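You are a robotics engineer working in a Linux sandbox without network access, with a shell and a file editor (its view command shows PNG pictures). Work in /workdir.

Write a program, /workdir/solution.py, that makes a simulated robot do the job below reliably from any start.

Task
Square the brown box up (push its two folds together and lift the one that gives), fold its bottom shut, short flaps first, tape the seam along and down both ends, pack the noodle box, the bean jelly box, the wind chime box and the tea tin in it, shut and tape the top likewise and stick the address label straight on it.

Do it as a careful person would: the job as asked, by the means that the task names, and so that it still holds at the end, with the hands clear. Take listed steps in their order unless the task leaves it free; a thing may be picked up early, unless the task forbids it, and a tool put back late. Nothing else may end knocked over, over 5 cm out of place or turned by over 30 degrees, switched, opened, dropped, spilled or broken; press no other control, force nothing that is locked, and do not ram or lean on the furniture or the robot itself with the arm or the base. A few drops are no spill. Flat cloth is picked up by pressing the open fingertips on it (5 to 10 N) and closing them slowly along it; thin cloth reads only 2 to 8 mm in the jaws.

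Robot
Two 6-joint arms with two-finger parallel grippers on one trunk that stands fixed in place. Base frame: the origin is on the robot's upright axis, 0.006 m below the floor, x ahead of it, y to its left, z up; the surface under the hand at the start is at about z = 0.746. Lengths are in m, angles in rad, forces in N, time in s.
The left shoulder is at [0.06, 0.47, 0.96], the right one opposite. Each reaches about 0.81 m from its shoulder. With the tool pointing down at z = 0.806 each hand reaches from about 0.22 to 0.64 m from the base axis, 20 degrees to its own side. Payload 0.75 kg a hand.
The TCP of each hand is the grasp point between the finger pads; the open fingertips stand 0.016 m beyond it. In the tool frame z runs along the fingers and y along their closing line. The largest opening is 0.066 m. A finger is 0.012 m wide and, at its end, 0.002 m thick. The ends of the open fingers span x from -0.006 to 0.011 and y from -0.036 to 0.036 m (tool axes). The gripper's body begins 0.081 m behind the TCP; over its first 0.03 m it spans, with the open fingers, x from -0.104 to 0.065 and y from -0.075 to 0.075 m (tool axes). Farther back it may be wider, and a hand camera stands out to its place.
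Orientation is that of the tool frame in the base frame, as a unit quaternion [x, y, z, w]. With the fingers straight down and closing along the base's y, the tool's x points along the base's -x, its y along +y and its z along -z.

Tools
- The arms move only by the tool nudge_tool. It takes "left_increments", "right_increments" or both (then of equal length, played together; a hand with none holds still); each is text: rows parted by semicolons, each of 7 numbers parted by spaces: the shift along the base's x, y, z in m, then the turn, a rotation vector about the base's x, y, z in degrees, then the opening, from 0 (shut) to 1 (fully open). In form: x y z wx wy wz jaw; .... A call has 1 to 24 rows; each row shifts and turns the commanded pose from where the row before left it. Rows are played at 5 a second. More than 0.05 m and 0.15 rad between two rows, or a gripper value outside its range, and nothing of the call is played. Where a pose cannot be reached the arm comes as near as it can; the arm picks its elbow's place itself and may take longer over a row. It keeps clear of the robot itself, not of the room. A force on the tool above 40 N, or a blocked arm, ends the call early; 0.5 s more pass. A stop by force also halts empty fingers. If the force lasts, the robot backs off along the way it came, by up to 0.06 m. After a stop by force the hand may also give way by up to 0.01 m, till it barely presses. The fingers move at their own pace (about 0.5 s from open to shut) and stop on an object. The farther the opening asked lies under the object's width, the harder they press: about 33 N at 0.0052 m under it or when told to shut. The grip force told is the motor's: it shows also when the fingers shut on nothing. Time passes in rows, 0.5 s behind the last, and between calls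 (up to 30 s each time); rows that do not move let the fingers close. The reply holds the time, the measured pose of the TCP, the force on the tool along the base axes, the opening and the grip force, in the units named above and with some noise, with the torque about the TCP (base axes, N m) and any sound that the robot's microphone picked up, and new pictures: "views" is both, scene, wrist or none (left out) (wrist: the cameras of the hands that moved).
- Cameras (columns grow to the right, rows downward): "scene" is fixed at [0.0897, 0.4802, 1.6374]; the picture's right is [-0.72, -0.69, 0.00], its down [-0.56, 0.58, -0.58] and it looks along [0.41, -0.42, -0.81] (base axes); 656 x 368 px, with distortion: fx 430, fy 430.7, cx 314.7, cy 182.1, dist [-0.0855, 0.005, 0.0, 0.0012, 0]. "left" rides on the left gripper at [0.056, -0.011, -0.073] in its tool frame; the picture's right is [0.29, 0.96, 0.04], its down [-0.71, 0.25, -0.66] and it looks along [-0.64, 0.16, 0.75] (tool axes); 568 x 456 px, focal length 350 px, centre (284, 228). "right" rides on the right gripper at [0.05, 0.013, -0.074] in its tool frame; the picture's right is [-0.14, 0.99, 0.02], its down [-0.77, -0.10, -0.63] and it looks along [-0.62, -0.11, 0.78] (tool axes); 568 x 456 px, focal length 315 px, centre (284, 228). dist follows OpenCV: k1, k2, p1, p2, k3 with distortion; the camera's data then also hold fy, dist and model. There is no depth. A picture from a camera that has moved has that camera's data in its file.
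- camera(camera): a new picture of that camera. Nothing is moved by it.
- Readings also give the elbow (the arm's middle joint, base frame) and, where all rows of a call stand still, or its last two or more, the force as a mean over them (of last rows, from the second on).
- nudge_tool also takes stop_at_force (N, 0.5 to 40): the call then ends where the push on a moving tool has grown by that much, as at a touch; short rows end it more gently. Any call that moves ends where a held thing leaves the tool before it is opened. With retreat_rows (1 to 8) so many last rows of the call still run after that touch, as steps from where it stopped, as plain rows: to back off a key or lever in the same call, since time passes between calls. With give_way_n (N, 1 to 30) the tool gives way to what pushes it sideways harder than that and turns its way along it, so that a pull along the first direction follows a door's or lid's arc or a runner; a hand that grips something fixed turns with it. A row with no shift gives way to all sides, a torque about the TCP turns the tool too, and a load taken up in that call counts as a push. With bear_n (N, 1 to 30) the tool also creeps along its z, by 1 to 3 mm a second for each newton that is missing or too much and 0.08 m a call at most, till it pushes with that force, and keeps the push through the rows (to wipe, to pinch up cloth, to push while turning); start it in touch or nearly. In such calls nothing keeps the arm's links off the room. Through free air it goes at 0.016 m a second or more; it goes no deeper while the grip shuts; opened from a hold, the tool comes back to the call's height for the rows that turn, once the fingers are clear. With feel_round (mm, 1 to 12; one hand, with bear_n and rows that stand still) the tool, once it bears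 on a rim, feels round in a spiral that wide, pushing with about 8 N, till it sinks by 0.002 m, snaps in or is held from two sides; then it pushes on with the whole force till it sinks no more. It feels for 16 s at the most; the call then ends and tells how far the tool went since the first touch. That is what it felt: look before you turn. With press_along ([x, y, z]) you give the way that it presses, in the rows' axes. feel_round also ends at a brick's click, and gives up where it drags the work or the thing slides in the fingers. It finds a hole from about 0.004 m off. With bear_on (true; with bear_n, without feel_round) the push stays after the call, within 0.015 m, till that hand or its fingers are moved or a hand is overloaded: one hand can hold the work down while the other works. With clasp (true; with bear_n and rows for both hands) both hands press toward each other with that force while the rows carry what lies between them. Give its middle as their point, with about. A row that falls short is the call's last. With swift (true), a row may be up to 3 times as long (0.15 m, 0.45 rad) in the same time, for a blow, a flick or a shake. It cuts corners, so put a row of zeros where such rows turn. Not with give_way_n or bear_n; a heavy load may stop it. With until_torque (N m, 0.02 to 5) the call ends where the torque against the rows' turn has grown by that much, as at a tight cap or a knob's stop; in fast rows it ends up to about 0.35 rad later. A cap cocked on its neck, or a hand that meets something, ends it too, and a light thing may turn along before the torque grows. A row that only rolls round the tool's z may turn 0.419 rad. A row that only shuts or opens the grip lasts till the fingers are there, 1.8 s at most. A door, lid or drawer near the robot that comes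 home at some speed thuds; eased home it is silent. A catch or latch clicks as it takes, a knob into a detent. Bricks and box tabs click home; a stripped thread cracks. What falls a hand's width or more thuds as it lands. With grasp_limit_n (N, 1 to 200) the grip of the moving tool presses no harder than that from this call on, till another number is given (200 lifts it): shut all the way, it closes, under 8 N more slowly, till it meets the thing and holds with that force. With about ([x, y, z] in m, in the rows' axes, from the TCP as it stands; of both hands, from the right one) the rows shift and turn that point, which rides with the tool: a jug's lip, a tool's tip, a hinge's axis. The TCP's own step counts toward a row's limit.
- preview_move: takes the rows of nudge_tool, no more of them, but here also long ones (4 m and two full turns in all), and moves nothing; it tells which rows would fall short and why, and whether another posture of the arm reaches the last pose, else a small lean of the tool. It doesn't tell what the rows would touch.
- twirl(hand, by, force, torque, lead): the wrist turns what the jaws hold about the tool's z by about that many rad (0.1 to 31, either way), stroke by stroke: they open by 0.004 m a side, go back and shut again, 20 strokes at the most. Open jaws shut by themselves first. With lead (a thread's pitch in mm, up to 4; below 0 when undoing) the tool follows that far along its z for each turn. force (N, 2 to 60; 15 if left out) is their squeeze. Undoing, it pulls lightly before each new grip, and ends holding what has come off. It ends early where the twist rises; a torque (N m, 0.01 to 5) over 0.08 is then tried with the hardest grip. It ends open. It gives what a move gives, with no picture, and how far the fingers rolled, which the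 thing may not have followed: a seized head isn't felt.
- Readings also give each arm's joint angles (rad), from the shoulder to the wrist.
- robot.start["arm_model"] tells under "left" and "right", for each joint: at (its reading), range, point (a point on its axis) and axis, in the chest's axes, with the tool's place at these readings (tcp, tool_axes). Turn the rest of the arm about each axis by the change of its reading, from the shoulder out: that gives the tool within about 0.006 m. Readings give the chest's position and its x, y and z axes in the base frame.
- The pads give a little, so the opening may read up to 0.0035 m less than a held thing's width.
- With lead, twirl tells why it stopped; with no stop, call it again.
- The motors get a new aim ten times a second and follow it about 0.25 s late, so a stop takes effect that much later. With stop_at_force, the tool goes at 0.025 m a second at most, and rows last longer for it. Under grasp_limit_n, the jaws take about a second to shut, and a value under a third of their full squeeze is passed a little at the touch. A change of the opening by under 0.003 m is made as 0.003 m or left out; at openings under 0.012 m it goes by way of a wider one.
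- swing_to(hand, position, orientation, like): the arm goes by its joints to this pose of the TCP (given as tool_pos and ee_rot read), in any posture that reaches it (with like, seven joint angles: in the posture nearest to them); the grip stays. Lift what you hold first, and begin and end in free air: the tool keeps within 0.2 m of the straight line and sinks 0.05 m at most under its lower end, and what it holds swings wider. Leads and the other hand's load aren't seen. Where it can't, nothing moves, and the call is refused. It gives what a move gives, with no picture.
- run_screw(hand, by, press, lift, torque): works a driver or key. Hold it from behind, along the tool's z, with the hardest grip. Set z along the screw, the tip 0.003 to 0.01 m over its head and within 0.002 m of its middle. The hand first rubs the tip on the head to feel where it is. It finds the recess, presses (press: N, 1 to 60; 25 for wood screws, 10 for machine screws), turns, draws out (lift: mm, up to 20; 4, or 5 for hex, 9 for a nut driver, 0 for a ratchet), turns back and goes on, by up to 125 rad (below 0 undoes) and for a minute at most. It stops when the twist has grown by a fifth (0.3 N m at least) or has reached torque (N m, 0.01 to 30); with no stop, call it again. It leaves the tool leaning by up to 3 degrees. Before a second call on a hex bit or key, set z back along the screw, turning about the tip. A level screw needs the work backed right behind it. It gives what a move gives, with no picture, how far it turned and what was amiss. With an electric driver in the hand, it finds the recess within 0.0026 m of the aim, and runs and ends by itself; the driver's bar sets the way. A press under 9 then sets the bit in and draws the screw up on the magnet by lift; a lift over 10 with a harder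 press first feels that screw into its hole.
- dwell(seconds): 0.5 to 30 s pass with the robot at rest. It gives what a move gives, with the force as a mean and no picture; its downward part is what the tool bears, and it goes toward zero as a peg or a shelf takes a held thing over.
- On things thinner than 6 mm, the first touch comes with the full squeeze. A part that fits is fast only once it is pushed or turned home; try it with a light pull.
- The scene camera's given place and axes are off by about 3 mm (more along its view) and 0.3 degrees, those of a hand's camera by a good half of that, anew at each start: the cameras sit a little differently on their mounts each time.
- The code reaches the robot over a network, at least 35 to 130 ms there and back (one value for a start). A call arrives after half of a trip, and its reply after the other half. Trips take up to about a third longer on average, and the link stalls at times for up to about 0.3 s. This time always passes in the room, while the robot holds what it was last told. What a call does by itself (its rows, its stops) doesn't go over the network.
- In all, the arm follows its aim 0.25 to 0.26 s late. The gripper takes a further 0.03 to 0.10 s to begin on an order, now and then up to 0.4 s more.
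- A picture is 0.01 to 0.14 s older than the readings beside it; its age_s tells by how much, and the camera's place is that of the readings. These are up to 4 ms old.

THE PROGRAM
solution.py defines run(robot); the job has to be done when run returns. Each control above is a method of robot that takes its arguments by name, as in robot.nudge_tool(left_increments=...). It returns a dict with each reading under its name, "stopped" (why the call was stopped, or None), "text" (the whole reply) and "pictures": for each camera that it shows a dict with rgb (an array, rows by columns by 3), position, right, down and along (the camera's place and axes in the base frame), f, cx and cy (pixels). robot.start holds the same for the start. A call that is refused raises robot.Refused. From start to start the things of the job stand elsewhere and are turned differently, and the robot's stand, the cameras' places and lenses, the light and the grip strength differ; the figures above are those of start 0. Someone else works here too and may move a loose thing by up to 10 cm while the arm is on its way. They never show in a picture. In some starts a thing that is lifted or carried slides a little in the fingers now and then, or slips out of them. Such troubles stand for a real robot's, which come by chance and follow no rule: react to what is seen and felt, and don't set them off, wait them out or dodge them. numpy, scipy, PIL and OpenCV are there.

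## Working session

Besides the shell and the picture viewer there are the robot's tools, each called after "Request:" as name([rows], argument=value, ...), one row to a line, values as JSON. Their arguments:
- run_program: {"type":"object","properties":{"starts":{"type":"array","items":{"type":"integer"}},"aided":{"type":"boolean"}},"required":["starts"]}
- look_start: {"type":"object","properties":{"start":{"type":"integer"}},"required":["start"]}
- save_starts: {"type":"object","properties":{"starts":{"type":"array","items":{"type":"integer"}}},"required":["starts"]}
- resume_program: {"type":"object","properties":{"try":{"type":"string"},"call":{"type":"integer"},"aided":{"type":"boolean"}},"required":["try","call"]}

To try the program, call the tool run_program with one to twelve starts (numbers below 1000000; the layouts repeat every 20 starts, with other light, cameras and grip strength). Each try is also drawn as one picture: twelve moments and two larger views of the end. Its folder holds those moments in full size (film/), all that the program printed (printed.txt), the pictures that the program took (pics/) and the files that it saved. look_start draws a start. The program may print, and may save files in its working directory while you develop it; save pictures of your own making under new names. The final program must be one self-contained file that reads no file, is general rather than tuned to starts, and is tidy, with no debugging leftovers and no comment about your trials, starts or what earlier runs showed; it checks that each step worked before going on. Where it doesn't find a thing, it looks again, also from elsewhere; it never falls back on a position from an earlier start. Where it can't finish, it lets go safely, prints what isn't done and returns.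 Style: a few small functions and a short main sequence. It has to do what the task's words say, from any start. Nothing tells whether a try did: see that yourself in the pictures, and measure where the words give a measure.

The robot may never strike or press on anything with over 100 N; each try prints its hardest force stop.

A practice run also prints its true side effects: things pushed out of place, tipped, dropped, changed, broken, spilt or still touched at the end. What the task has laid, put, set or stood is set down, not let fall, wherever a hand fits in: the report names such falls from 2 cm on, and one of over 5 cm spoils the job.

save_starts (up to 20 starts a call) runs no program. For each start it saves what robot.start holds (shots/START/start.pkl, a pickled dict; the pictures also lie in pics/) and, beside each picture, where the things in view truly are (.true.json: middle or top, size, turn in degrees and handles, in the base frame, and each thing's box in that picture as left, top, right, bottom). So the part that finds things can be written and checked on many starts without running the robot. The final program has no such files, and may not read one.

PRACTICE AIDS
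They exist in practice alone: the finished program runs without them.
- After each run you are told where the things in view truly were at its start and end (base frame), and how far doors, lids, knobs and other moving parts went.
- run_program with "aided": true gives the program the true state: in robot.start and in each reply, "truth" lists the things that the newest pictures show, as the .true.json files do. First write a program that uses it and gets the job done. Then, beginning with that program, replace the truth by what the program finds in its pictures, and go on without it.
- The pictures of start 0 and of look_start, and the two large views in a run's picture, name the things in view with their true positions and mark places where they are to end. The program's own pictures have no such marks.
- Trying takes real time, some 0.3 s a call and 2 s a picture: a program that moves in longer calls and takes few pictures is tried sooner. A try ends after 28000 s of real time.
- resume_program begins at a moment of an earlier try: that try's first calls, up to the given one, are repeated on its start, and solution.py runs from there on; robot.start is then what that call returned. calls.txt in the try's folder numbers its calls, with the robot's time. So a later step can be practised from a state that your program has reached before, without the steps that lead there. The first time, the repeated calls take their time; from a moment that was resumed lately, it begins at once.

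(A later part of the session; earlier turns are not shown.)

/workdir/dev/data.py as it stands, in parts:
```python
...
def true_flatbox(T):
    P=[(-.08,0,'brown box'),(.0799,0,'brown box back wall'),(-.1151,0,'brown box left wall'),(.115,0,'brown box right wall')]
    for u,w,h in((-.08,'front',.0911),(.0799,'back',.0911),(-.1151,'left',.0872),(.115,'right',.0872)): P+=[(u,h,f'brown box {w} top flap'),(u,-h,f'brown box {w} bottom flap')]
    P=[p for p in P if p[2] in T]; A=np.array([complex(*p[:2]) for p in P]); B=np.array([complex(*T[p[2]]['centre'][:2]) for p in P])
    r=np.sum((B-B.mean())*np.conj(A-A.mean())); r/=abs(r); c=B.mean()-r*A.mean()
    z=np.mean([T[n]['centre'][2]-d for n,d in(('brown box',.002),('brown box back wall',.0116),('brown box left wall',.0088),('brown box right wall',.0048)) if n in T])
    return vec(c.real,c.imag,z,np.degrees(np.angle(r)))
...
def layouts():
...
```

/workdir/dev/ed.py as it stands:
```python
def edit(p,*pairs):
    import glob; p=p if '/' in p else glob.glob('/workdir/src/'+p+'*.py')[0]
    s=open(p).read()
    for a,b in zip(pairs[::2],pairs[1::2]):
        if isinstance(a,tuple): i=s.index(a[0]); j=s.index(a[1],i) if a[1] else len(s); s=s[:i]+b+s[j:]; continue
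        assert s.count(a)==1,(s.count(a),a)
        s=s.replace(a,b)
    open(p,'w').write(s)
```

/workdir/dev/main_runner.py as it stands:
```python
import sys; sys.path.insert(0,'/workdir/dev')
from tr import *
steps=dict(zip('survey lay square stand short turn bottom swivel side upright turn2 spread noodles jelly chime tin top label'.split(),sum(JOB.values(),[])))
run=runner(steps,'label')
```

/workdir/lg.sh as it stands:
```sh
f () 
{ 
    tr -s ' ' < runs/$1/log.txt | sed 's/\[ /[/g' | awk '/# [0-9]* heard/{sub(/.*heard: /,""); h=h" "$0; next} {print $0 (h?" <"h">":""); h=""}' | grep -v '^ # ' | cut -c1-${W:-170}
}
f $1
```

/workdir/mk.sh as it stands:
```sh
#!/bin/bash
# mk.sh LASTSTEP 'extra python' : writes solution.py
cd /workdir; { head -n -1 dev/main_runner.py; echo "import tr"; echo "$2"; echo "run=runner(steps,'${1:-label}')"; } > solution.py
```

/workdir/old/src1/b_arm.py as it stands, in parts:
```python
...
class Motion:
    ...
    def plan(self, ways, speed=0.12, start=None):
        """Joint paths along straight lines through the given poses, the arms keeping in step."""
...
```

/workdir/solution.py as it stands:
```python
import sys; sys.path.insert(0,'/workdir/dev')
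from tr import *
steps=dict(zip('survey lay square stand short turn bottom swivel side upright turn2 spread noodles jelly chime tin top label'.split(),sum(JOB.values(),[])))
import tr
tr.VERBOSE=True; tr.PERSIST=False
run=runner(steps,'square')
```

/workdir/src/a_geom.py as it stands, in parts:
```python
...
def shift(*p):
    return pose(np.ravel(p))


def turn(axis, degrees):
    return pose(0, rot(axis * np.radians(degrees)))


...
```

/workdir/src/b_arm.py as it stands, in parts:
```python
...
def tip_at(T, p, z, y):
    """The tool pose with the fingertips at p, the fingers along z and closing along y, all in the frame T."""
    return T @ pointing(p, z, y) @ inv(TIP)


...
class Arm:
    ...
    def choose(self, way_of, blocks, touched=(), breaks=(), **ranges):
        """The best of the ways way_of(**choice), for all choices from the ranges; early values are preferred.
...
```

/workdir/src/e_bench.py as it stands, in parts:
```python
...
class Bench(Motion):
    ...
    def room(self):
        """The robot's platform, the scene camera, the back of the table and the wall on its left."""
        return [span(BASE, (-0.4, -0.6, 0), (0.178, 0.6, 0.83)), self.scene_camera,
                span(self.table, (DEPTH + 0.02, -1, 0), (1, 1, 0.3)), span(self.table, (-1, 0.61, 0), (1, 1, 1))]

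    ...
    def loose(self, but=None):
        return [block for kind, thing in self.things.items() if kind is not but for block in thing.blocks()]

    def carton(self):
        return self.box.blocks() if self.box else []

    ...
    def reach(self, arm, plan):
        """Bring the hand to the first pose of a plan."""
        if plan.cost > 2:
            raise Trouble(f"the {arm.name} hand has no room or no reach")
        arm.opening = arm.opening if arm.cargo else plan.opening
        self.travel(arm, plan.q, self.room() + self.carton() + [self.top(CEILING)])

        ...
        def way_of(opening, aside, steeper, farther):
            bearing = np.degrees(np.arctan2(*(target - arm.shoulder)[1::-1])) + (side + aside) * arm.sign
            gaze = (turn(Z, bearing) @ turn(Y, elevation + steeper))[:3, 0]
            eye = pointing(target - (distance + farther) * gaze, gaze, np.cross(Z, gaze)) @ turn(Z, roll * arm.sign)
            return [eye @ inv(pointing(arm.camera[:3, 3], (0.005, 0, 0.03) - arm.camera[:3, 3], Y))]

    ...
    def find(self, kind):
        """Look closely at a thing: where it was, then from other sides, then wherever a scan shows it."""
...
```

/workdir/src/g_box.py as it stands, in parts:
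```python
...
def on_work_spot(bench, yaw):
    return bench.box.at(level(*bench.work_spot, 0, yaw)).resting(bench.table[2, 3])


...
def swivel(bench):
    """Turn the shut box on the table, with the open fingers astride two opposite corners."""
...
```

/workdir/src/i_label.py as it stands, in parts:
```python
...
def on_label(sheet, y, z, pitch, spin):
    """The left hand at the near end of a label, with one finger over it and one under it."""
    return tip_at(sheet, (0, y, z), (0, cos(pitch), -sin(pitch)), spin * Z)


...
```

Request:
resume_program(try="139_start13", call=156, aided=true)

```text
start 13: the program ran to its end; ended at 354 s after 26 calls; force stops 0; side effects: none; picture: runs/144_start13/film.png
truly, at the start (base frame, m): brown box middle [0.468, 0.025, 0.744], turned -97.0 degrees; noodle box middle [0.418, 0.201, 0.758], turned -89.0 degrees; brown box inside top [0.424, 0.031, 0.825], turned -97.0 degrees; bean jelly box middle [0.373, 0.325, 0.757], turned 100.0 degrees; wind chime box middle [0.406, 0.411, 0.769], turned -87.0 degrees; tea tin middle [0.316, -0.291, 0.778], turned -101.0 degrees; address label middle [0.596, 0.258, 0.817], turned -75.0 degrees; brown box back bottom flap middle [0.357, -0.122, 0.753], turned to 0.0 degrees (shut 90.0, open 0.0); brown box right bottom flap middle [0.356, -0.157, 0.747], turned to -0.0 degrees (shut 90.0, open 0.0); brown box back wall middle [0.447, -0.134, 0.753], turned to 178.0 degrees (shut 90.0, open 0.0); brown box front bottom flap middle [0.377, 0.037, 0.744], turned to 0.0 degrees (shut 90.0, open 0.0); brown box right wall middle [0.443, -0.169, 0.747], turned to 2.0 degrees (shut 90.0, open 0.0); brown box left bottom flap middle [0.386, 0.071, 0.75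], turned to 0.0 degrees (shut 90.0, open 0.0); brown box left wall middle [0.473, 0.06, 0.75], turned to 2.0 degrees (shut 90.0, open 0.0); brown box back top flap middle [0.538, -0.145, 0.753], turned to 0.0 degrees (shut 90.0, open 0.0); brown box right top flap middle [0.53, -0.18, 0.747], turned to -0.0 degrees (shut 90.0, open 0.0)
truly, at the end (base frame, m): brown box middle [0.44, -0.096, 0.744], turned -91.0 degrees; noodle box middle [0.352, 0.228, 0.758], turned -71.0 degrees; bean jelly box middle [0.373, 0.325, 0.757], turned 100.0 degrees; wind chime box middle [0.406, 0.411, 0.769], turned -87.0 degrees; tea tin middle [0.383, -0.449, 0.778], turned -38.0 degrees; address label middle [0.596, 0.258, 0.817], turned -75.0 degrees; brown box back bottom flap middle [0.348, -0.098, 0.907], turned to 0.0 degrees (shut 90.0, open 0.0); brown box left bottom flap middle [0.354, 0.021, 0.826], turned to 0.0 degrees (shut 90.0, open 0.0); brown box right bottom flap middle [0.35, -0.213, 0.825], turned to -0.0 degrees (shut 90.0, open 0.0); brown box back wall middle [0.439, -0.099, 0.907], turned to 91.1 degrees (shut 90.0, open 0.0); brown box right wall middle [0.438, -0.214, 0.826], turned to 88.9 degrees (shut 90.0, open 0.0); brown box left wall middle [0.441, 0.019, 0.826], turned to 88.9 degrees (shut 90.0, open 0.0); brown box back top flap middle [0.531, -0.1, 0.907], turned to 0.0 degrees (shut 90.0, open 0.0); brown box right top flap middle [0.525, -0.216, 0.825], turned to -0.0 degrees (shut 90.0, open 0.0); brown box left top flap middle [0.529, 0.018, 0.826], turned to 0.0 degrees (shut 90.0, open 0.0); brown box front bottom flap middle [0.348, -0.095, 0.744], turned to 0.5 degrees (shut 90.0, open 0.0)
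truly, parts that move: brown box back bottom flap turns from 90 (shut) to 0 (open) degrees: 0 at the start, 0 to 0 on the way, 0 at the end; brown box right bottom flap turns from 90 (shut) to 0 (open) degrees: -0 at the start, -0 to -0 on the way, -0 at the end; brown box back wall turns from 90 (shut) to 0 (open) degrees: 178 at the start, 45 to 178 on the way, 91.1 at the end; brown box front bottom flap turns from 90 (shut) to 0 (open) degrees: 0 at the start, 0 to 0.5 on the way, 0.5 at the end; brown box right wall turns from 90 (shut) to 0 (open) degrees: 2 at the start, 2 to 135 on the way, 88.9 at the end; brown box left bottom flap turns from 90 (shut) to 0 (open) degrees: 0 at the start, 0 to 0 on the way, 0 at the end; brown box left wall turns from 90 (shut) to 0 (open) degrees: 2 at the start, 2 to 135 on the way, 88.9 at the end; brown box back top flap turns from 90 (shut) to 0 (open) degrees: 0 at the start, 0 to 0 on the way, 0 at the end
```

Request:
resume_program(try="139_start10", call=115, aided=true)

```text
start 10: the program ran to its end; ended at 271 s after 26 calls; force stops 0; side effects: none; picture: runs/145_start10/film.png
truly, at the start (base frame, m): brown box middle [0.423, -0.005, 0.751], turned -84.0 degrees; noodle box middle [0.492, 0.222, 0.766], turned -108.0 degrees; brown box inside top [0.379, -0.01, 0.833], turned -84.0 degrees; bean jelly box middle [0.552, 0.315, 0.765], turned 160.0 degrees; wind chime box middle [0.426, 0.322, 0.777], turned 64.0 degrees; tea tin middle [0.332, -0.329, 0.785], turned -91.0 degrees; address label middle [0.654, 0.238, 0.825], turned -100.0 degrees; brown box back bottom flap middle [0.348, -0.173, 0.761], turned to 0.0 degrees (shut 90.0, open 0.0); brown box front bottom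 flap middle [0.332, -0.014, 0.751], turned to 0.0 degrees (shut 90.0, open 0.0); brown box left bottom flap middle [0.332, 0.021, 0.758], turned to 0.0 degrees (shut 90.0, open 0.0); brown box back wall middle [0.439, -0.164, 0.761], turned to 178.0 degrees (shut 90.0, open 0.0); brown box left wall middle [0.419, 0.03, 0.758], turned to 2.0 degrees (shut 90.0, open 0.0); brown box back top flap middle [0.53, -0.155, 0.761], turned to 0.0 degrees (shut 90.0, open 0.0); brown box front top flap middle [0.514, 0.004, 0.751], turned to 0.0 degrees (shut 90.0, open 0.0); brown box left top flap middle [0.506, 0.039, 0.758], turned to 0.0 degrees (shut 90.0, open 0.0); label feeder middle [0.679, 0.234, 0.787], turned -100.0 degrees
truly, at the end (base frame, m): brown box middle [0.436, -0.08, 0.751], turned -92.0 degrees; noodle box middle [0.492, 0.222, 0.766], turned -108.0 degrees; bean jelly box middle [0.552, 0.315, 0.765], turned 160.0 degrees; wind chime box middle [0.426, 0.322, 0.777], turned 64.0 degrees; tea tin middle [0.353, -0.515, 0.785], turned -159.0 degrees; address label middle [0.654, 0.238, 0.825], turned -100.0 degrees; brown box back bottom flap middle [0.345, -0.071, 0.915], turned to 0.0 degrees (shut 90.0, open 0.0); brown box left bottom flap middle [0.353, 0.043, 0.833], turned to 0.0 degrees (shut 90.0, open 0.0); brown box right bottom flap middle [0.345, -0.191, 0.833], turned to 0.2 degrees (shut 90.0, open 0.0); brown box back wall middle [0.436, -0.074, 0.915], turned to 87.9 degrees (shut 90.0, open 0.0); brown box right wall middle [0.433, -0.194, 0.833], turned to 92.1 degrees (shut 90.0, open 0.0); brown box left wall middle [0.44, 0.04, 0.833], turned to 92.1 degrees (shut 90.0, open 0.0); brown box right top flap middle [0.52, -0.196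, 0.833], turned to -0.1 degrees (shut 90.0, open 0.0); brown box back top flap middle [0.528, -0.077, 0.915], turned to 0.1 degrees (shut 90.0, open 0.0); brown box left top flap middle [0.527, 0.037, 0.833], turned to 0.1 degrees (shut 90.0, open 0.0); red tape gun middle [0.447, -0.401, 0.779], turned 8.0 degrees
truly, parts that move: brown box back bottom flap turns from 90 (shut) to 0 (open) degrees: 0 at the start, 0 to 0 on the way, 0 at the end; brown box front bottom flap turns from 90 (shut) to 0 (open) degrees: 0 at the start, 0 to 0.7 on the way, 0.6 at the end; brown box left bottom flap turns from 90 (shut) to 0 (open) degrees: 0 at the start, 0 to 0 on the way, 0 at the end; brown box back wall turns from 90 (shut) to 0 (open) degrees: 178 at the start, 45 to 178 on the way, 87.9 at the end; brown box left wall turns from 90 (shut) to 0 (open) degrees: 2 at the start, 2 to 135 on the way, 92.1 at the end; brown box back top flap turns from 90 (shut) to 0 (open) degrees: 0 at the start, 0 to 0.1 on the way, 0.1 at the end; brown box front top flap turns from 90 (shut) to 0 (open) degrees: 0 at the start, 0 to 0 on the way, 0 at the end; brown box left top flap turns from 90 (shut) to 0 (open) degrees: 0 at the start, 0 to 0.1 on the way, 0.1 at the end
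```

```bash
cd /workdir && ./lg.sh 144_start13; ./lg.sh 145_start10; W=260 ./lg.sh 139_start12 | tail -12
```

```text
loaded /workdir/ckpt/293.1_1.3454_1.0596_6.0750.pkl 292.0_1.3454_1.0596_6.0750
CKPT pushed 144_start13 159 t=293
 plan left 0.02 open=0 back=0 
 plan right 0.02 open=0 back=0 
 box [88] moved [2. 3.] -0 c=89 [0 0 0 0] err [-3. 1. 1.] 0.7 c=89 b[-0 0 0 0] t[-0 0 0 0]
CKPT square 144_start13 184 t=354
CKPT pushed 145_start10 116 t=214
 plan left 0.02 open=0 back=0 
 plan right 0.03 open=0 back=0 
 box [90] moved [0. 4.] -0 c=92 [0 0 0 0] err [1. 1. 5.] 0.3 c=92 b[0 0 0 1] t[-0 0 0 0]
CKPT square 145_start10 141 t=271
 locate tape [2 1 0] 0.84 
 locate address [-1 2 1] 0.79 
 locate address [0 2 0] 0.77 near
 plan left 2.19 open=0.033 pitc=32 spin=-1 (card -2@2 strain 0.70@2/5 d=0.552 q=[0.9 1. 1. 1.9 -0.9 0.2]; gap 8@1)
RETRY 665 Trouble('the left hand has no room or no reach') stick_label:69>again:82>offer_label:48>take_label:19>reach:56
 box [83, 83] moved [-0. -0.] -0 c=89 [89 91 90 90] err [1. 2. 2.] 0.0 c=92 b[90 90 90 90] t[90 90 90 90]
 locate tape [2 1 0] 0.87 
 locate address [-1 2 1] 0.79 
 locate address [0 2 0] 0.79 near
 plan left 2.19 open=0.033 pitc=32 spin=-1 (card -2@2 strain 0.69@2/5 d=0.552 q=[0.9 1. 1. 1.9 -0.9 0.2]; gap 8@1)
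RETRY 713 Trouble('the left hand has no room or no reach') stick_label:69>again:82>offer_label:48>take_label:19>reach:56
FAIL Trouble('the left hand has no room or no reach') persist:42>stick_label:69>again:82>offer_label:48>take_label:19>reach:56
```

```bash
cd /workdir/dev && python3 - <<'E'
from ed import edit
edit('i','''def on_label(sheet, y, z, pitch, spin):
    """The left hand at the near end of a label, with one finger over it and one under it."""
    return tip_at(sheet, (0, y, z), (0, cos(pitch), -sin(pitch)), spin * Z)
''','''def on_label(sheet, y, z, opening, pitch, spin, skew):
    """The left hand at the near end of a label, with one finger over it and one under it."""
    return tip_at(sheet @ shift(0, y, z) @ turn(X, -pitch), (0, 0, 0), (sin(skew), cos(skew), 0), spin * Z)
''',
'''    def way_of(opening, pitch, spin):
        sheet = bench.things[LABEL].T @ SHEET.T
        return [on_label(sheet, y, z, pitch, spin) for''','''    def way_of(**choice):
        sheet = bench.things[LABEL].T @ SHEET.T
        return [on_label(sheet, y, z, **choice) for''',
'''opening=[0.033], pitch=(25, 32, 40), spin=(1, -1))''','''opening=[0.033], pitch=(25, 32, 40), spin=(1, -1),
                      skew=(0, 12, 24))''',
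'''    return plan.choice["spin"]''','''    return plan.choice''',
'''        return on_label(aim, y, z, 30, spin)

    arm, spin, aim =''','''        return on_label(aim, y, z, **{**hold, "pitch": 30})

    arm, hold, aim =''')
E
cd ..; ./mk.sh label 'tr.VERBOSE=True; tr.PERSIST=False'
```

```text
(no output)
```

Request:
resume_program(try="139_start12", call=611, aided=true)

```text
start 12: the program ran to its end; ended at 1272 s after 12 calls; force stops 1, the hardest at 40 N; side effects: gift box is still touched; picture: runs/146_start12/film.png
truly, at the start (base frame, m): brown box middle [0.446, -0.034, 0.744], turned -77.0 degrees; noodle box middle [0.437, 0.189, 0.758], turned 100.0 degrees; brown box inside top [0.403, -0.044, 0.826], turned -77.0 degrees; bean jelly box middle [0.64, 0.262, 0.757], turned 151.0 degrees; wind chime box middle [0.527, 0.284, 0.768], turned 172.0 degrees; tea tin middle [0.294, -0.281, 0.777], turned -68.0 degrees; address label middle [0.639, 0.099, 0.818], turned -77.0 degrees; brown box back bottom flap middle [0.392, -0.21, 0.754], turned to 0.0 degrees (shut 90.0, open 0.0); brown box front bottom flap middle [0.357, -0.054, 0.744], turned to 0.0 degrees (shut 90.0, open 0.0); brown box left bottom flap middle [0.353, -0.019, 0.751], turned to 0.0 degrees (shut 90.0, open 0.0); brown box right bottom flap middle [0.403, -0.244, 0.747], turned to -0.0 degrees (shut 90.0, open 0.0); brown box back wall middle [0.481, -0.19, 0.754], turned to 178.0 degrees (shut 90.0, open 0.0); brown box left wall middle [0.438, 0.0, 0.751], turned to 2.0 degrees (shut 90.0, open 0.0); brown box right wall middle [0.489, -0.225, 0.747], turned to 2.0 degrees (shut 90.0, open 0.0); brown box back top flap middle [0.57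, -0.17, 0.754], turned to 0.0 degrees (shut 90.0, open 0.0); brown box front top flap middle [0.535, -0.014, 0.744], turned to 0.0 degrees (shut 90.0, open 0.0)
truly, at the end (base frame, m): brown box middle [0.503, 0.027, 0.795], turned -39.0 degrees; address label middle [0.639, 0.099, 0.818], turned -77.0 degrees; brown box front top flap middle [0.477, -0.005, 0.845], turned to 90.3 degrees (shut 90.0, open 0.0); label feeder middle [0.664, 0.105, 0.78], turned -77.0 degrees; brown box right top flap middle [0.509, -0.081, 0.842], turned to 90.0 degrees (shut 90.0, open 0.0); brown box right wall middle [0.54, -0.108, 0.795], turned to 92.1 degrees (shut 90.0, open 0.0); brown box back top flap middle [0.421, -0.065, 0.845], turned to 90.2 degrees (shut 90.0, open 0.0); red tape gun middle [0.526, -0.436, 0.771], turned 26.0 degrees; brown box back wall middle [0.396, -0.097, 0.795], turned to 87.9 degrees (shut 90.0, open 0.0); box leaflet middle [0.822, -0.178, 0.875], turned -96.0 degrees; magazine bundle middle [0.564, 0.451, 0.759], turned -103.0 degrees; newspaper bundle middle [0.864, 0.365, 0.775], turned -94.0 degrees; recycling crate middle [0.546, -0.681, 0.775], turned -96.0 degrees
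truly, parts that move: brown box back bottom flap turns from 90 (shut) to 0 (open) degrees: 0 at the start, 0 to 90.3 on the way, 90 at the end; brown box front bottom flap turns from 90 (shut) to 0 (open) degrees: 0 at the start, -1.2 to 90.3 on the way, 90 at the end; brown box left bottom flap turns from 90 (shut) to 0 (open) degrees: 0 at the start, -0.1 to 148.3 on the way, 89.7 at the end; brown box right bottom flap turns from 90 (shut) to 0 (open) degrees: -0 at the start, -0 to 147.2 on the way, 89.7 at the end; brown box back wall turns from 90 (shut) to 0 (open) degrees: 178 at the start, 45 to 178 on the way, 87.9 at the end; brown box left wall turns from 90 (shut) to 0 (open) degrees: 2 at the start, 2 to 135 on the way, 92.1 at the end; brown box right wall turns from 90 (shut) to 0 (open) degrees: 2 at the start, 2 to 135 on the way, 92.1 at the end; brown box back top flap turns from 90 (shut) to 0 (open) degrees: 0 at the start, -86.7 to 90.5 on the way, 90.2 at the end
```

```bash
cd /workdir && W=220 ./lg.sh 146_start12
```

```text
 locate address [0 2 0] 0.79 near
 plan left 1.67 open=0.033 pitc=40 spin=1 skew=24 (card -0@1 strain 0.37@2/5 d=0.497 q=[0.7 0.8 1.4 -1.5 0.4 0.5]; gap 9@2)
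 ! 623 a move was cut short: stopped in row 2 (left hand): the force on the tool passed its limit at 40 N (the readings are from after the stop); the command
FAIL Blocked('a move was cut short: stopped in row 2 (left hand): the force on the tool passed its limit at 40 N (the readings are from after the stop); the commanded pose is now the measured one') stick_label:70>again:8
```

```bash
cd /workdir && ls runs/146_start12/film | tail -4; W=200 ./lg.sh 139_start12 | grep "box \[\|CKPT" | cut -c1-90; python3 - <<'E'
import sys; sys.path.insert(0,'/workdir/dev')
from data import *
for s,T in layouts():
    p=true_flatbox(T); L=T['address label']
    print(s,'box',np.round(p,3),'label',np.round(L['centre'][:2],3),L['yaw'])
E
```

```text
08_754s.png
09_934s.png
10_1101s.png
11_1272s.png
CKPT survey 139_start12 63 t=104
CKPT lay 139_start12 64 t=120
 box [93] moved [-3. 13.] -3 c=32 [0 0 0 0] err [2. 2. 1.] -0.3 c=32 b[-0 0 0 1] t[-0 0 0 
CKPT pushed 139_start12 110 t=212
 box [86] moved [-3. 2.] 1 c=89 [0 0 0 0] err [1. 1. 2.] -0.1 c=89 b[-0 0 -0 1] t[-0 0 -0 
CKPT square 139_start12 158 t=322
 box [91] moved [-0. 0.] 1 c=89 [-1 2 1 0] err [2. 3. 0.] -0.2 c=89 b[-0 0 0 1] t[-0 0 -0 
CKPT stand 139_start12 173 t=361
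 box [86] moved [3. -4.] 1 c=88 [91 2 91 -1] err [2. 3. 0.] -0.2 c=88 b[93 0 92 1] t[-0 1 
CKPT short 139_start12 189 t=407
 box [89] moved [2. -1.] 0 c=88 [91 1 90 -1] err [2. 2. 0.] 0.0 c=88 b[89 0 90 -1] t[-0 1 
CKPT turn 139_start12 207 t=439
 box [87] moved [12. -9.] 5 c=92 [90 89 90 90] err [1. 2. 0.] -0.1 c=92 b[90 90 90 90] t[-
CKPT shut1 139_start12 220 t=462
 box [85] moved [1. 1.] -0 c=92 [90 89 90 90] err [2. 2. 0.] -0.2 c=92 b[90 90 90 90] t[-0
CKPT bottom 139_start12 293 t=622
 box [86] moved [-1. 2.] 1 c=92 [90 89 90 90] err [1. 3. 0.] 0.1 c=92 b[90 90 90 90] t[-0 
CKPT swivel 139_start12 307 t=645
 box [86] moved [-2. 1.] -0 c=92 [90 88 90 90] err [2. 2. 0.] -0.1 c=92 b[90 90 90 90] t[-
CKPT side 139_start12 322 t=682
 box [77, 77] moved [7. -1.] -0 c=88 [-37 3 -38 0] err [2. 2. 2.] -0.1 c=92 b[90 90 90 90]
CKPT upright 139_start12 342 t=727
 box [84, 84] moved [2. -0.] -0 c=88 [-37 2 -37 2] err [1. 1. 2.] -0.1 c=92 b[90 90 90 90]
CKPT turn2 139_start12 360 t=758
 box [82, 82] moved [1. 0.] -0 c=88 [-37 -55 -37 -51] err [2. 2. 2.] 0.2 c=92 b[90 90 90 9
CKPT spread 139_start12 376 t=797
 box [83, 83] moved [-0. -0.] -0 c=88 [-37 -55 -37 -51] err [1. 2. 2.] -0.1 c=92 b[90 90 9
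CKPT noodles 139_start12 411 t=857
 box [81, 81] moved [0. -0.] 0 c=88 [-37 -55 -37 -51] err [1. 1. 2.] -0.1 c=92 b[90 90 90 
CKPT jelly 139_start12 445 t=915
 box [85] moved [-0. 0.] -0 c=88 [-37 -55 -37 -51] err [1. 2. 2.] -0.1 c=92 b[90 90 90 90]
CKPT chime 139_start12 479 t=974
 box [83, 84] moved [-0. 0.] 0 c=88 [-37 -55 -36 -51] err [1. 2. 2.] -0.1 c=92 b[90 90 90 
CKPT tin 139_start12 514 t=1039
 box [81, 87] moved [-0. -1.] -1 c=88 [90 90 90 90] err [1. 1. 2.] -0.1 c=92 b[90 90 90 90
CKPT shut2 139_start12 537 t=1094
 box [85] moved [0. 0.] -0 c=88 [90 90 90 90] err [1. 2. 2.] -0.0 c=92 b[90 90 90 90] t[90
CKPT top 139_start12 611 t=1254
 box [84, 83] moved [-0. 0.] 0 c=88 [90 91 90 90] err [1. 2. 2.] 0.1 c=92 b[90 90 90 90] t
 box [83, 83] moved [-0. -0.] -0 c=89 [89 91 90 90] err [1. 2. 2.] 0.0 c=92 b[90 90 90 90]
0 box [  0.447  -0.009   0.746 -91.989] label [0.608 0.296] -92.0
1 box [  0.505  -0.022   0.744 -85.589] label [0.63  0.298] -86.0
2 box [   0.459   -0.09     0.733 -110.728] label [0.606 0.189] -100.0
3 box [  0.455  -0.114   0.738 -94.411] label [0.639 0.154] -107.0
4 box [  0.47   -0.001   0.74  -93.962] label [0.641 0.298] -94.0
5 box [  0.399  -0.099   0.742 -69.949] label [0.564 0.249] -120.0
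6 box [  0.392  -0.11    0.737 -68.425] label [0.571 0.174] -101.0
7 box [  0.405  -0.08    0.732 -92.351] label [0.567 0.223] -92.0
8 box [  0.451  -0.048   0.741 -98.063] label [0.653 0.292] -93.0
9 box [   0.453   -0.01     0.743 -102.82 ] label [0.591 0.338] -82.0
10 box [  0.431  -0.085   0.749 -84.172] label [0.654 0.238] -100.0
11 box [  0.437  -0.024   0.733 -96.63 ] label [0.504 0.391] -95.0
12 box [  0.463  -0.112   0.742 -77.337] label [0.639 0.099] -77.0
13 box [  0.458  -0.054   0.742 -97.427] label [0.596 0.258] -75.0
14 box [  0.494  -0.028   0.734 -86.785] label [0.674 0.254] -100.0
15 box [  0.404   0.021   0.747 -89.851] label [0.553 0.331] -90.0
16 box [   0.471   -0.101    0.737 -100.398] label [0.709 0.203] -74.0
17 box [  0.402   0.045   0.747 -82.221] label [0.623 0.207] -97.0
18 box [  0.491  -0.041   0.733 -90.939] label [0.646 0.267] -91.0
19 box [  0.417  -0.021   0.735 -84.369] label [0.536 0.302] -84.0
```

View /workdir/runs/146_start12/film.png

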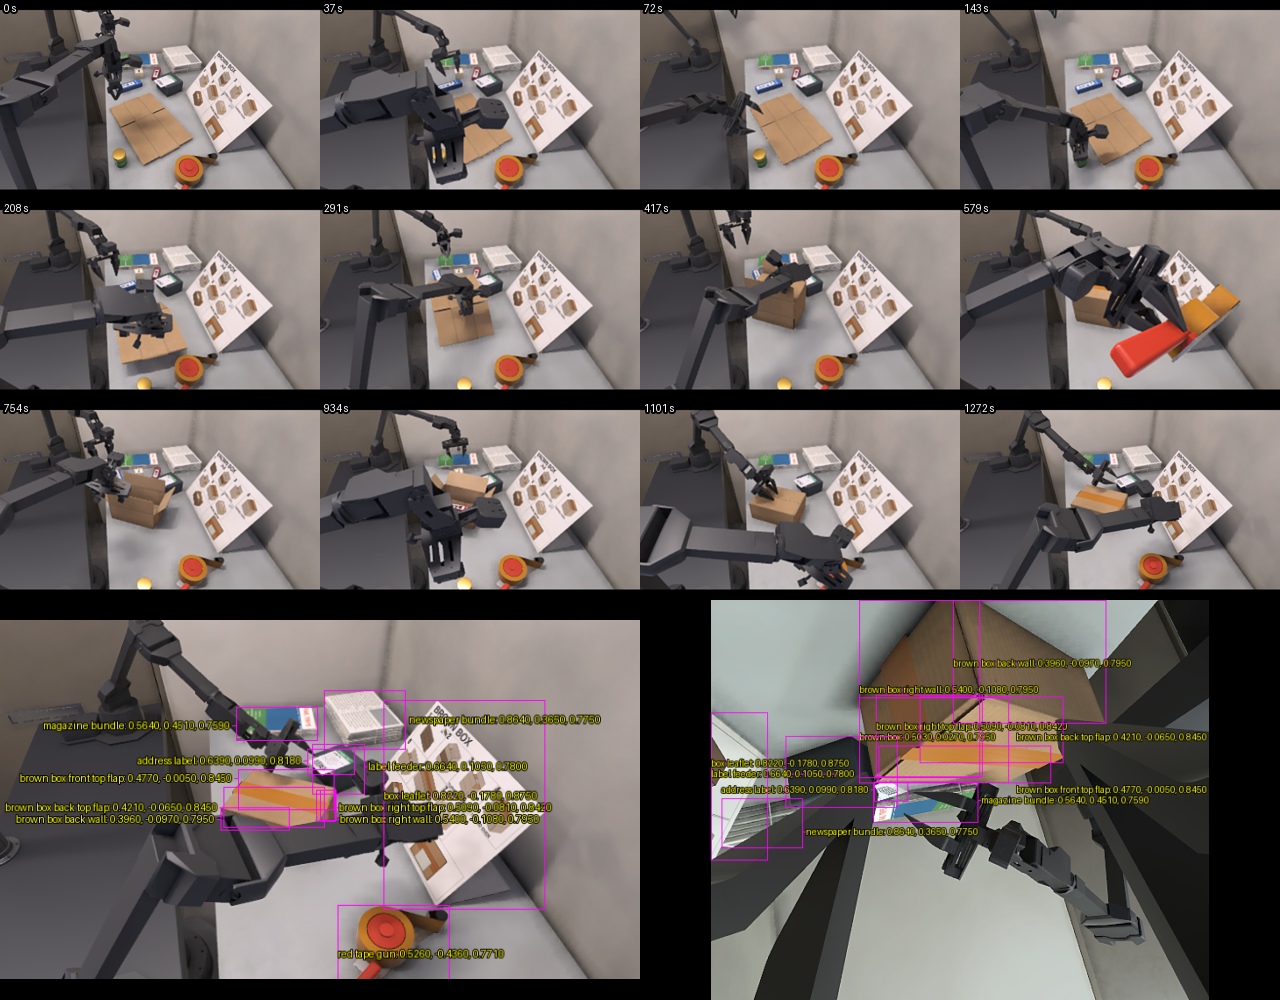

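```bash
cd /workdir/dev && python3 - <<'E'
from ed import edit
edit('i',('def take_label','    bench.reach(arm, plan)'),'''def way_to_label(bench):
    def way_of(**choice):
        sheet = bench.things[LABEL].T @ SHEET.T
        return [on_label(sheet, y, z, **choice) for y, z in ((-0.08, 0.075), (-0.075, 0.01), (-0.043, -0.002), (-0.06, 0.02), (-0.1, 0.11))]

    return bench.left.choose(way_of, bench.room() + bench.carton() + bench.loose(LABEL), opening=[0.033], pitch=(25, 32, 40),
                             spin=(1, -1), skew=(0, 10, 20))


def take_label(bench):
    bench.find(LABEL)
    if way_to_label(bench).cost > 1:
        slide_box(bench, bench.box.at(shift(0, -0.07, 0) @ bench.box.T))
    arm, plan = bench.left, way_to_label(bench)
''')
edit('g','''def swivel(bench):
    """Turn the shut box on the table,''','''def slide_box(bench, last):
    """Move the shut box on the table,''',
'''    first, last = bench.box, on_work_spot(bench, ACROSS + 5)
''','''    first = bench.box
''',
'''def lay_on_side(bench):''','''def turn_across(bench):
    slide_box(bench, on_work_spot(bench, ACROSS + 5))


def lay_on_side(bench):''')
edit('j','[swivel,','[turn_across,')
E
cd ..; ./mk.sh label 'tr.VERBOSE=True; tr.PERSIST=False'
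```

```text
(no output)
```

Request:
resume_program(try="139_start12", call=611, aided=true)

```text
start 12: the program ran to its end; ended at 1294 s after 24 calls; force stops 0; side effects: gift label is still touched; picture: runs/147_start12/film.png
truly, at the start (base frame, m): brown box middle [0.446, -0.034, 0.744], turned -77.0 degrees; noodle box middle [0.437, 0.189, 0.758], turned 100.0 degrees; brown box inside top [0.403, -0.044, 0.826], turned -77.0 degrees; bean jelly box middle [0.64, 0.262, 0.757], turned 151.0 degrees; wind chime box middle [0.527, 0.284, 0.768], turned 172.0 degrees; tea tin middle [0.294, -0.281, 0.777], turned -68.0 degrees; address label middle [0.639, 0.099, 0.818], turned -77.0 degrees; brown box back bottom flap middle [0.392, -0.21, 0.754], turned to 0.0 degrees (shut 90.0, open 0.0); brown box front bottom flap middle [0.357, -0.054, 0.744], turned to 0.0 degrees (shut 90.0, open 0.0); brown box left bottom flap middle [0.353, -0.019, 0.751], turned to 0.0 degrees (shut 90.0, open 0.0); brown box right bottom flap middle [0.403, -0.244, 0.747], turned to -0.0 degrees (shut 90.0, open 0.0); brown box back wall middle [0.481, -0.19, 0.754], turned to 178.0 degrees (shut 90.0, open 0.0); brown box left wall middle [0.438, 0.0, 0.751], turned to 2.0 degrees (shut 90.0, open 0.0); brown box right wall middle [0.489, -0.225, 0.747], turned to 2.0 degrees (shut 90.0, open 0.0); brown box back top flap middle [0.57, -0.17, 0.754], turned to 0.0 degrees (shut 90.0, open 0.0); brown box front top flap middle [0.535, -0.014, 0.744], turned to 0.0 degrees (shut 90.0, open 0.0)
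truly, at the end (base frame, m): brown box middle [0.491, -0.021, 0.795], turned -34.0 degrees; address label middle [0.566, 0.084, 0.889], turned -75.0 degrees; brown box front top flap middle [0.468, -0.055, 0.845], turned to 90.3 degrees (shut 90.0, open 0.0); label feeder middle [0.663, 0.105, 0.78], turned -77.0 degrees; brown box left top flap middle [0.379, -0.045, 0.842], turned to 90.0 degrees (shut 90.0, open 0.0); brown box right top flap middle [0.506, -0.128, 0.842], turned to 90.0 degrees (shut 90.0, open 0.0); brown box back top flap middle [0.417, -0.119, 0.845], turned to 90.2 degrees (shut 90.0, open 0.0); brown box left wall middle [0.346, -0.021, 0.795], turned to 92.1 degrees (shut 90.0, open 0.0); brown box back wall middle [0.394, -0.153, 0.795], turned to 87.9 degrees (shut 90.0, open 0.0); brown box right wall middle [0.539, -0.153, 0.795], turned to 92.1 degrees (shut 90.0, open 0.0); red tape gun middle [0.526, -0.436, 0.771], turned 26.0 degrees; box leaflet middle [0.822, -0.178, 0.875], turned -96.0 degrees; magazine bundle middle [0.564, 0.451, 0.759], turned -103.0 degrees
truly, parts that move: brown box back bottom flap turns from 90 (shut) to 0 (open) degrees: 0 at the start, 0 to 0 on the way, 0 at the end; brown box front bottom flap turns from 90 (shut) to 0 (open) degrees: 0 at the start, 0 to 0 on the way, 0 at the end; brown box left bottom flap turns from 90 (shut) to 0 (open) degrees: 0 at the start, 0 to 0 on the way, 0 at the end; brown box right bottom flap turns from 90 (shut) to 0 (open) degrees: -0 at the start, -0 to -0 on the way, -0 at the end; brown box back wall turns from 90 (shut) to 0 (open) degrees: 178 at the start, 87.9 to 178 on the way, 87.9 at the end; brown box left wall turns from 90 (shut) to 0 (open) degrees: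 2 at the start, 2 to 92.1 on the way, 92.1 at the end; brown box right wall turns from 90 (shut) to 0 (open) degrees: 2 at the start, 2 to 92.1 on the way, 92.1 at the end; brown box back top flap turns from 90 (shut) to 0 (open) degrees: 0 at the start, 0 to 90.2 on the way, 90.2 at the end
```

```bash
cd /workdir && W=220 ./lg.sh 147_start12
```

```text
 locate address [0 2 0] 0.80 near
 plan left 0.02 open=0.066 lean=25 back=0 
 plan right 0.02 open=0.066 lean=25 back=0 
 box [87] moved [0. 10.] 4 c=88 [90 90 90 90] err [1. 2. 2.] -0.2 c=92 b[90 90 90 90] t[90 90 90 90]
 plan left 0.11 open=0.033 pitc=40 spin=1 skew=20 
 plan left 2.20 open=0 (card 26@4 strain 1.45@0/5 d=0.419 q=[1. 0.3 1.8 1.9 0.1 2.9]; gap 30@0)
FAIL Trouble('the left hand has no room or no reach') stick_label:75>again:82>offer_label:56>reach:56
```

```bash
cd /workdir/dev && python3 - <<'E'
from ed import edit
edit('i','opening, pitch, spin, skew):','pitch, spin):',
'''tip_at(sheet @ shift(0, y, z) @ turn(X, -pitch), (0, 0, 0), (sin(skew), cos(skew), 0), spin * Z)''','''tip_at(sheet, (0, y, z), (0, cos(pitch), -sin(pitch)), spin * Z)''',
'def way_of(**choice):','def way_of(opening, pitch, spin):','y, z, **choice) for','y, z, pitch, spin) for',
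''' pitch=(25, 32, 40),
                             spin=(1, -1), skew=(0, 10, 20))''',''' pitch=(25, 32, 40), spin=(1, -1))''',
'''    if way_to_label(bench).cost > 1:
        slide_box(bench, bench.box.at(shift(0, -0.07, 0) @ bench.box.T))
''','','return plan.choice','return plan.choice["spin"]','**{**hold, "pitch": 30}','30, spin','arm, hold, aim','arm, spin, aim',
'''    left, right = bench.arms
''','''    left, right = bench.arms
    if way_to_label(bench).cost > 1:
        slide_box(bench, bench.box.at(shift(0, -0.09, 0) @ bench.box.T))
''')
E
cd ..; ./mk.sh label 'tr.VERBOSE=True; tr.PERSIST=False'
```

```text
(no output)
```

Request:
resume_program(try="139_start12", call=611, aided=true)

```text
start 12: the program ran to its end; ended at 1386 s after 74 calls; force stops 0; side effects: none; picture: runs/148_start12/film.png
truly, at the start (base frame, m): brown box middle [0.446, -0.034, 0.744], turned -77.0 degrees; noodle box middle [0.437, 0.189, 0.758], turned 100.0 degrees; brown box inside top [0.403, -0.044, 0.826], turned -77.0 degrees; bean jelly box middle [0.64, 0.262, 0.757], turned 151.0 degrees; wind chime box middle [0.527, 0.284, 0.768], turned 172.0 degrees; tea tin middle [0.294, -0.281, 0.777], turned -68.0 degrees; address label middle [0.639, 0.099, 0.818], turned -77.0 degrees; brown box back bottom flap middle [0.392, -0.21, 0.754], turned to 0.0 degrees (shut 90.0, open 0.0); brown box front bottom flap middle [0.357, -0.054, 0.744], turned to 0.0 degrees (shut 90.0, open 0.0); brown box left bottom flap middle [0.353, -0.019, 0.751], turned to 0.0 degrees (shut 90.0, open 0.0); brown box right bottom flap middle [0.403, -0.244, 0.747], turned to -0.0 degrees (shut 90.0, open 0.0); brown box back wall middle [0.481, -0.19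, 0.754], turned to 178.0 degrees (shut 90.0, open 0.0); brown box left wall middle [0.438, 0.0, 0.751], turned to 2.0 degrees (shut 90.0, open 0.0); brown box right wall middle [0.489, -0.225, 0.747], turned to 2.0 degrees (shut 90.0, open 0.0); brown box back top flap middle [0.57, -0.17, 0.754], turned to 0.0 degrees (shut 90.0, open 0.0); brown box front top flap middle [0.535, -0.014, 0.744], turned to 0.0 degrees (shut 90.0, open 0.0)
truly, at the end (base frame, m): brown box middle [0.492, -0.038, 0.795], turned -34.0 degrees; address label middle [0.428, -0.133, 0.847], turned -124.0 degrees; red tape gun middle [0.526, -0.436, 0.771], turned 26.0 degrees; magazine bundle middle [0.564, 0.451, 0.759], turned -103.0 degrees
truly, parts that move: brown box back bottom flap turns from 90 (shut) to 0 (open) degrees: 0 at the start, 0 to 0 on the way, 0 at the end; brown box front bottom flap turns from 90 (shut) to 0 (open) degrees: 0 at the start, 0 to 0 on the way, 0 at the end; brown box left bottom flap turns from 90 (shut) to 0 (open) degrees: 0 at the start, 0 to 0 on the way, 0 at the end; brown box right bottom flap turns from 90 (shut) to 0 (open) degrees: -0 at the start, -0 to -0 on the way, -0 at the end; brown box back wall turns from 90 (shut) to 0 (open) degrees: 178 at the start, 87.9 to 178 on the way, 87.9 at the end; brown box left wall turns from 90 (shut) to 0 (open) degrees: 2 at the start, 2 to 92.1 on the way, 92.1 at the end; brown box right wall turns from 90 (shut) to 0 (open) degrees: 2 at the start, 2 to 92.1 on the way, 92.1 at the end; brown box back top flap turns from 90 (shut) to 0 (open) degrees: 0 at the start, 0 to 90.2 on the way, 90.2 at the end
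```

```bash
cd /workdir && W=220 ./lg.sh 148_start12
```

```text
 plan left 0.03 open=0.066 lean=25 back=0 
 plan right 0.02 open=0.066 lean=25 back=0 
 box [81, 83] moved [2. 13.] 4 c=88 [90 90 90 90] err [1. 1. 2.] -0.3 c=92 b[90 90 90 90] t[90 90 90 90]
 locate address [0 2 0] 0.78 near
 plan left 0.47 open=0.033 pitc=40 spin=-1 (card 28@1 strain 0.80@2/5 d=0.560 q=[0.8 1. 1. 2.2 -0.9 0. ]; gap 10@2)
 ! 630 a move was cut short: out of reach
 plan left 0.05 open=0 
 label [47] [8. 2.] 0.5 true [2. 7. 14.] -0.2 tilt 16 [0.847, 0.88]
 label [46] [1. 1.] -0.0 true [-6. 6. 13.] -1.2 tilt 15 [0.847, 0.879]
 plan right 0.02 open=0 
 box [84, 84] moved [0. 0.] 0 c=88 [90 90 90 90] err [1. 2. 2.] -0.2 c=92 b[90 90 90 90] t[90 90 90 90]
 label [86] [-4. 3.] -0.4 true [-6. 3. -3.] -0.2 tilt 0 [0.847, 0.848]
CKPT label 148_start12 677 t=1372
```

```bash
cd /workdir && ./mk.sh && cp -r src old/src_149
```

```text
(no output)
```

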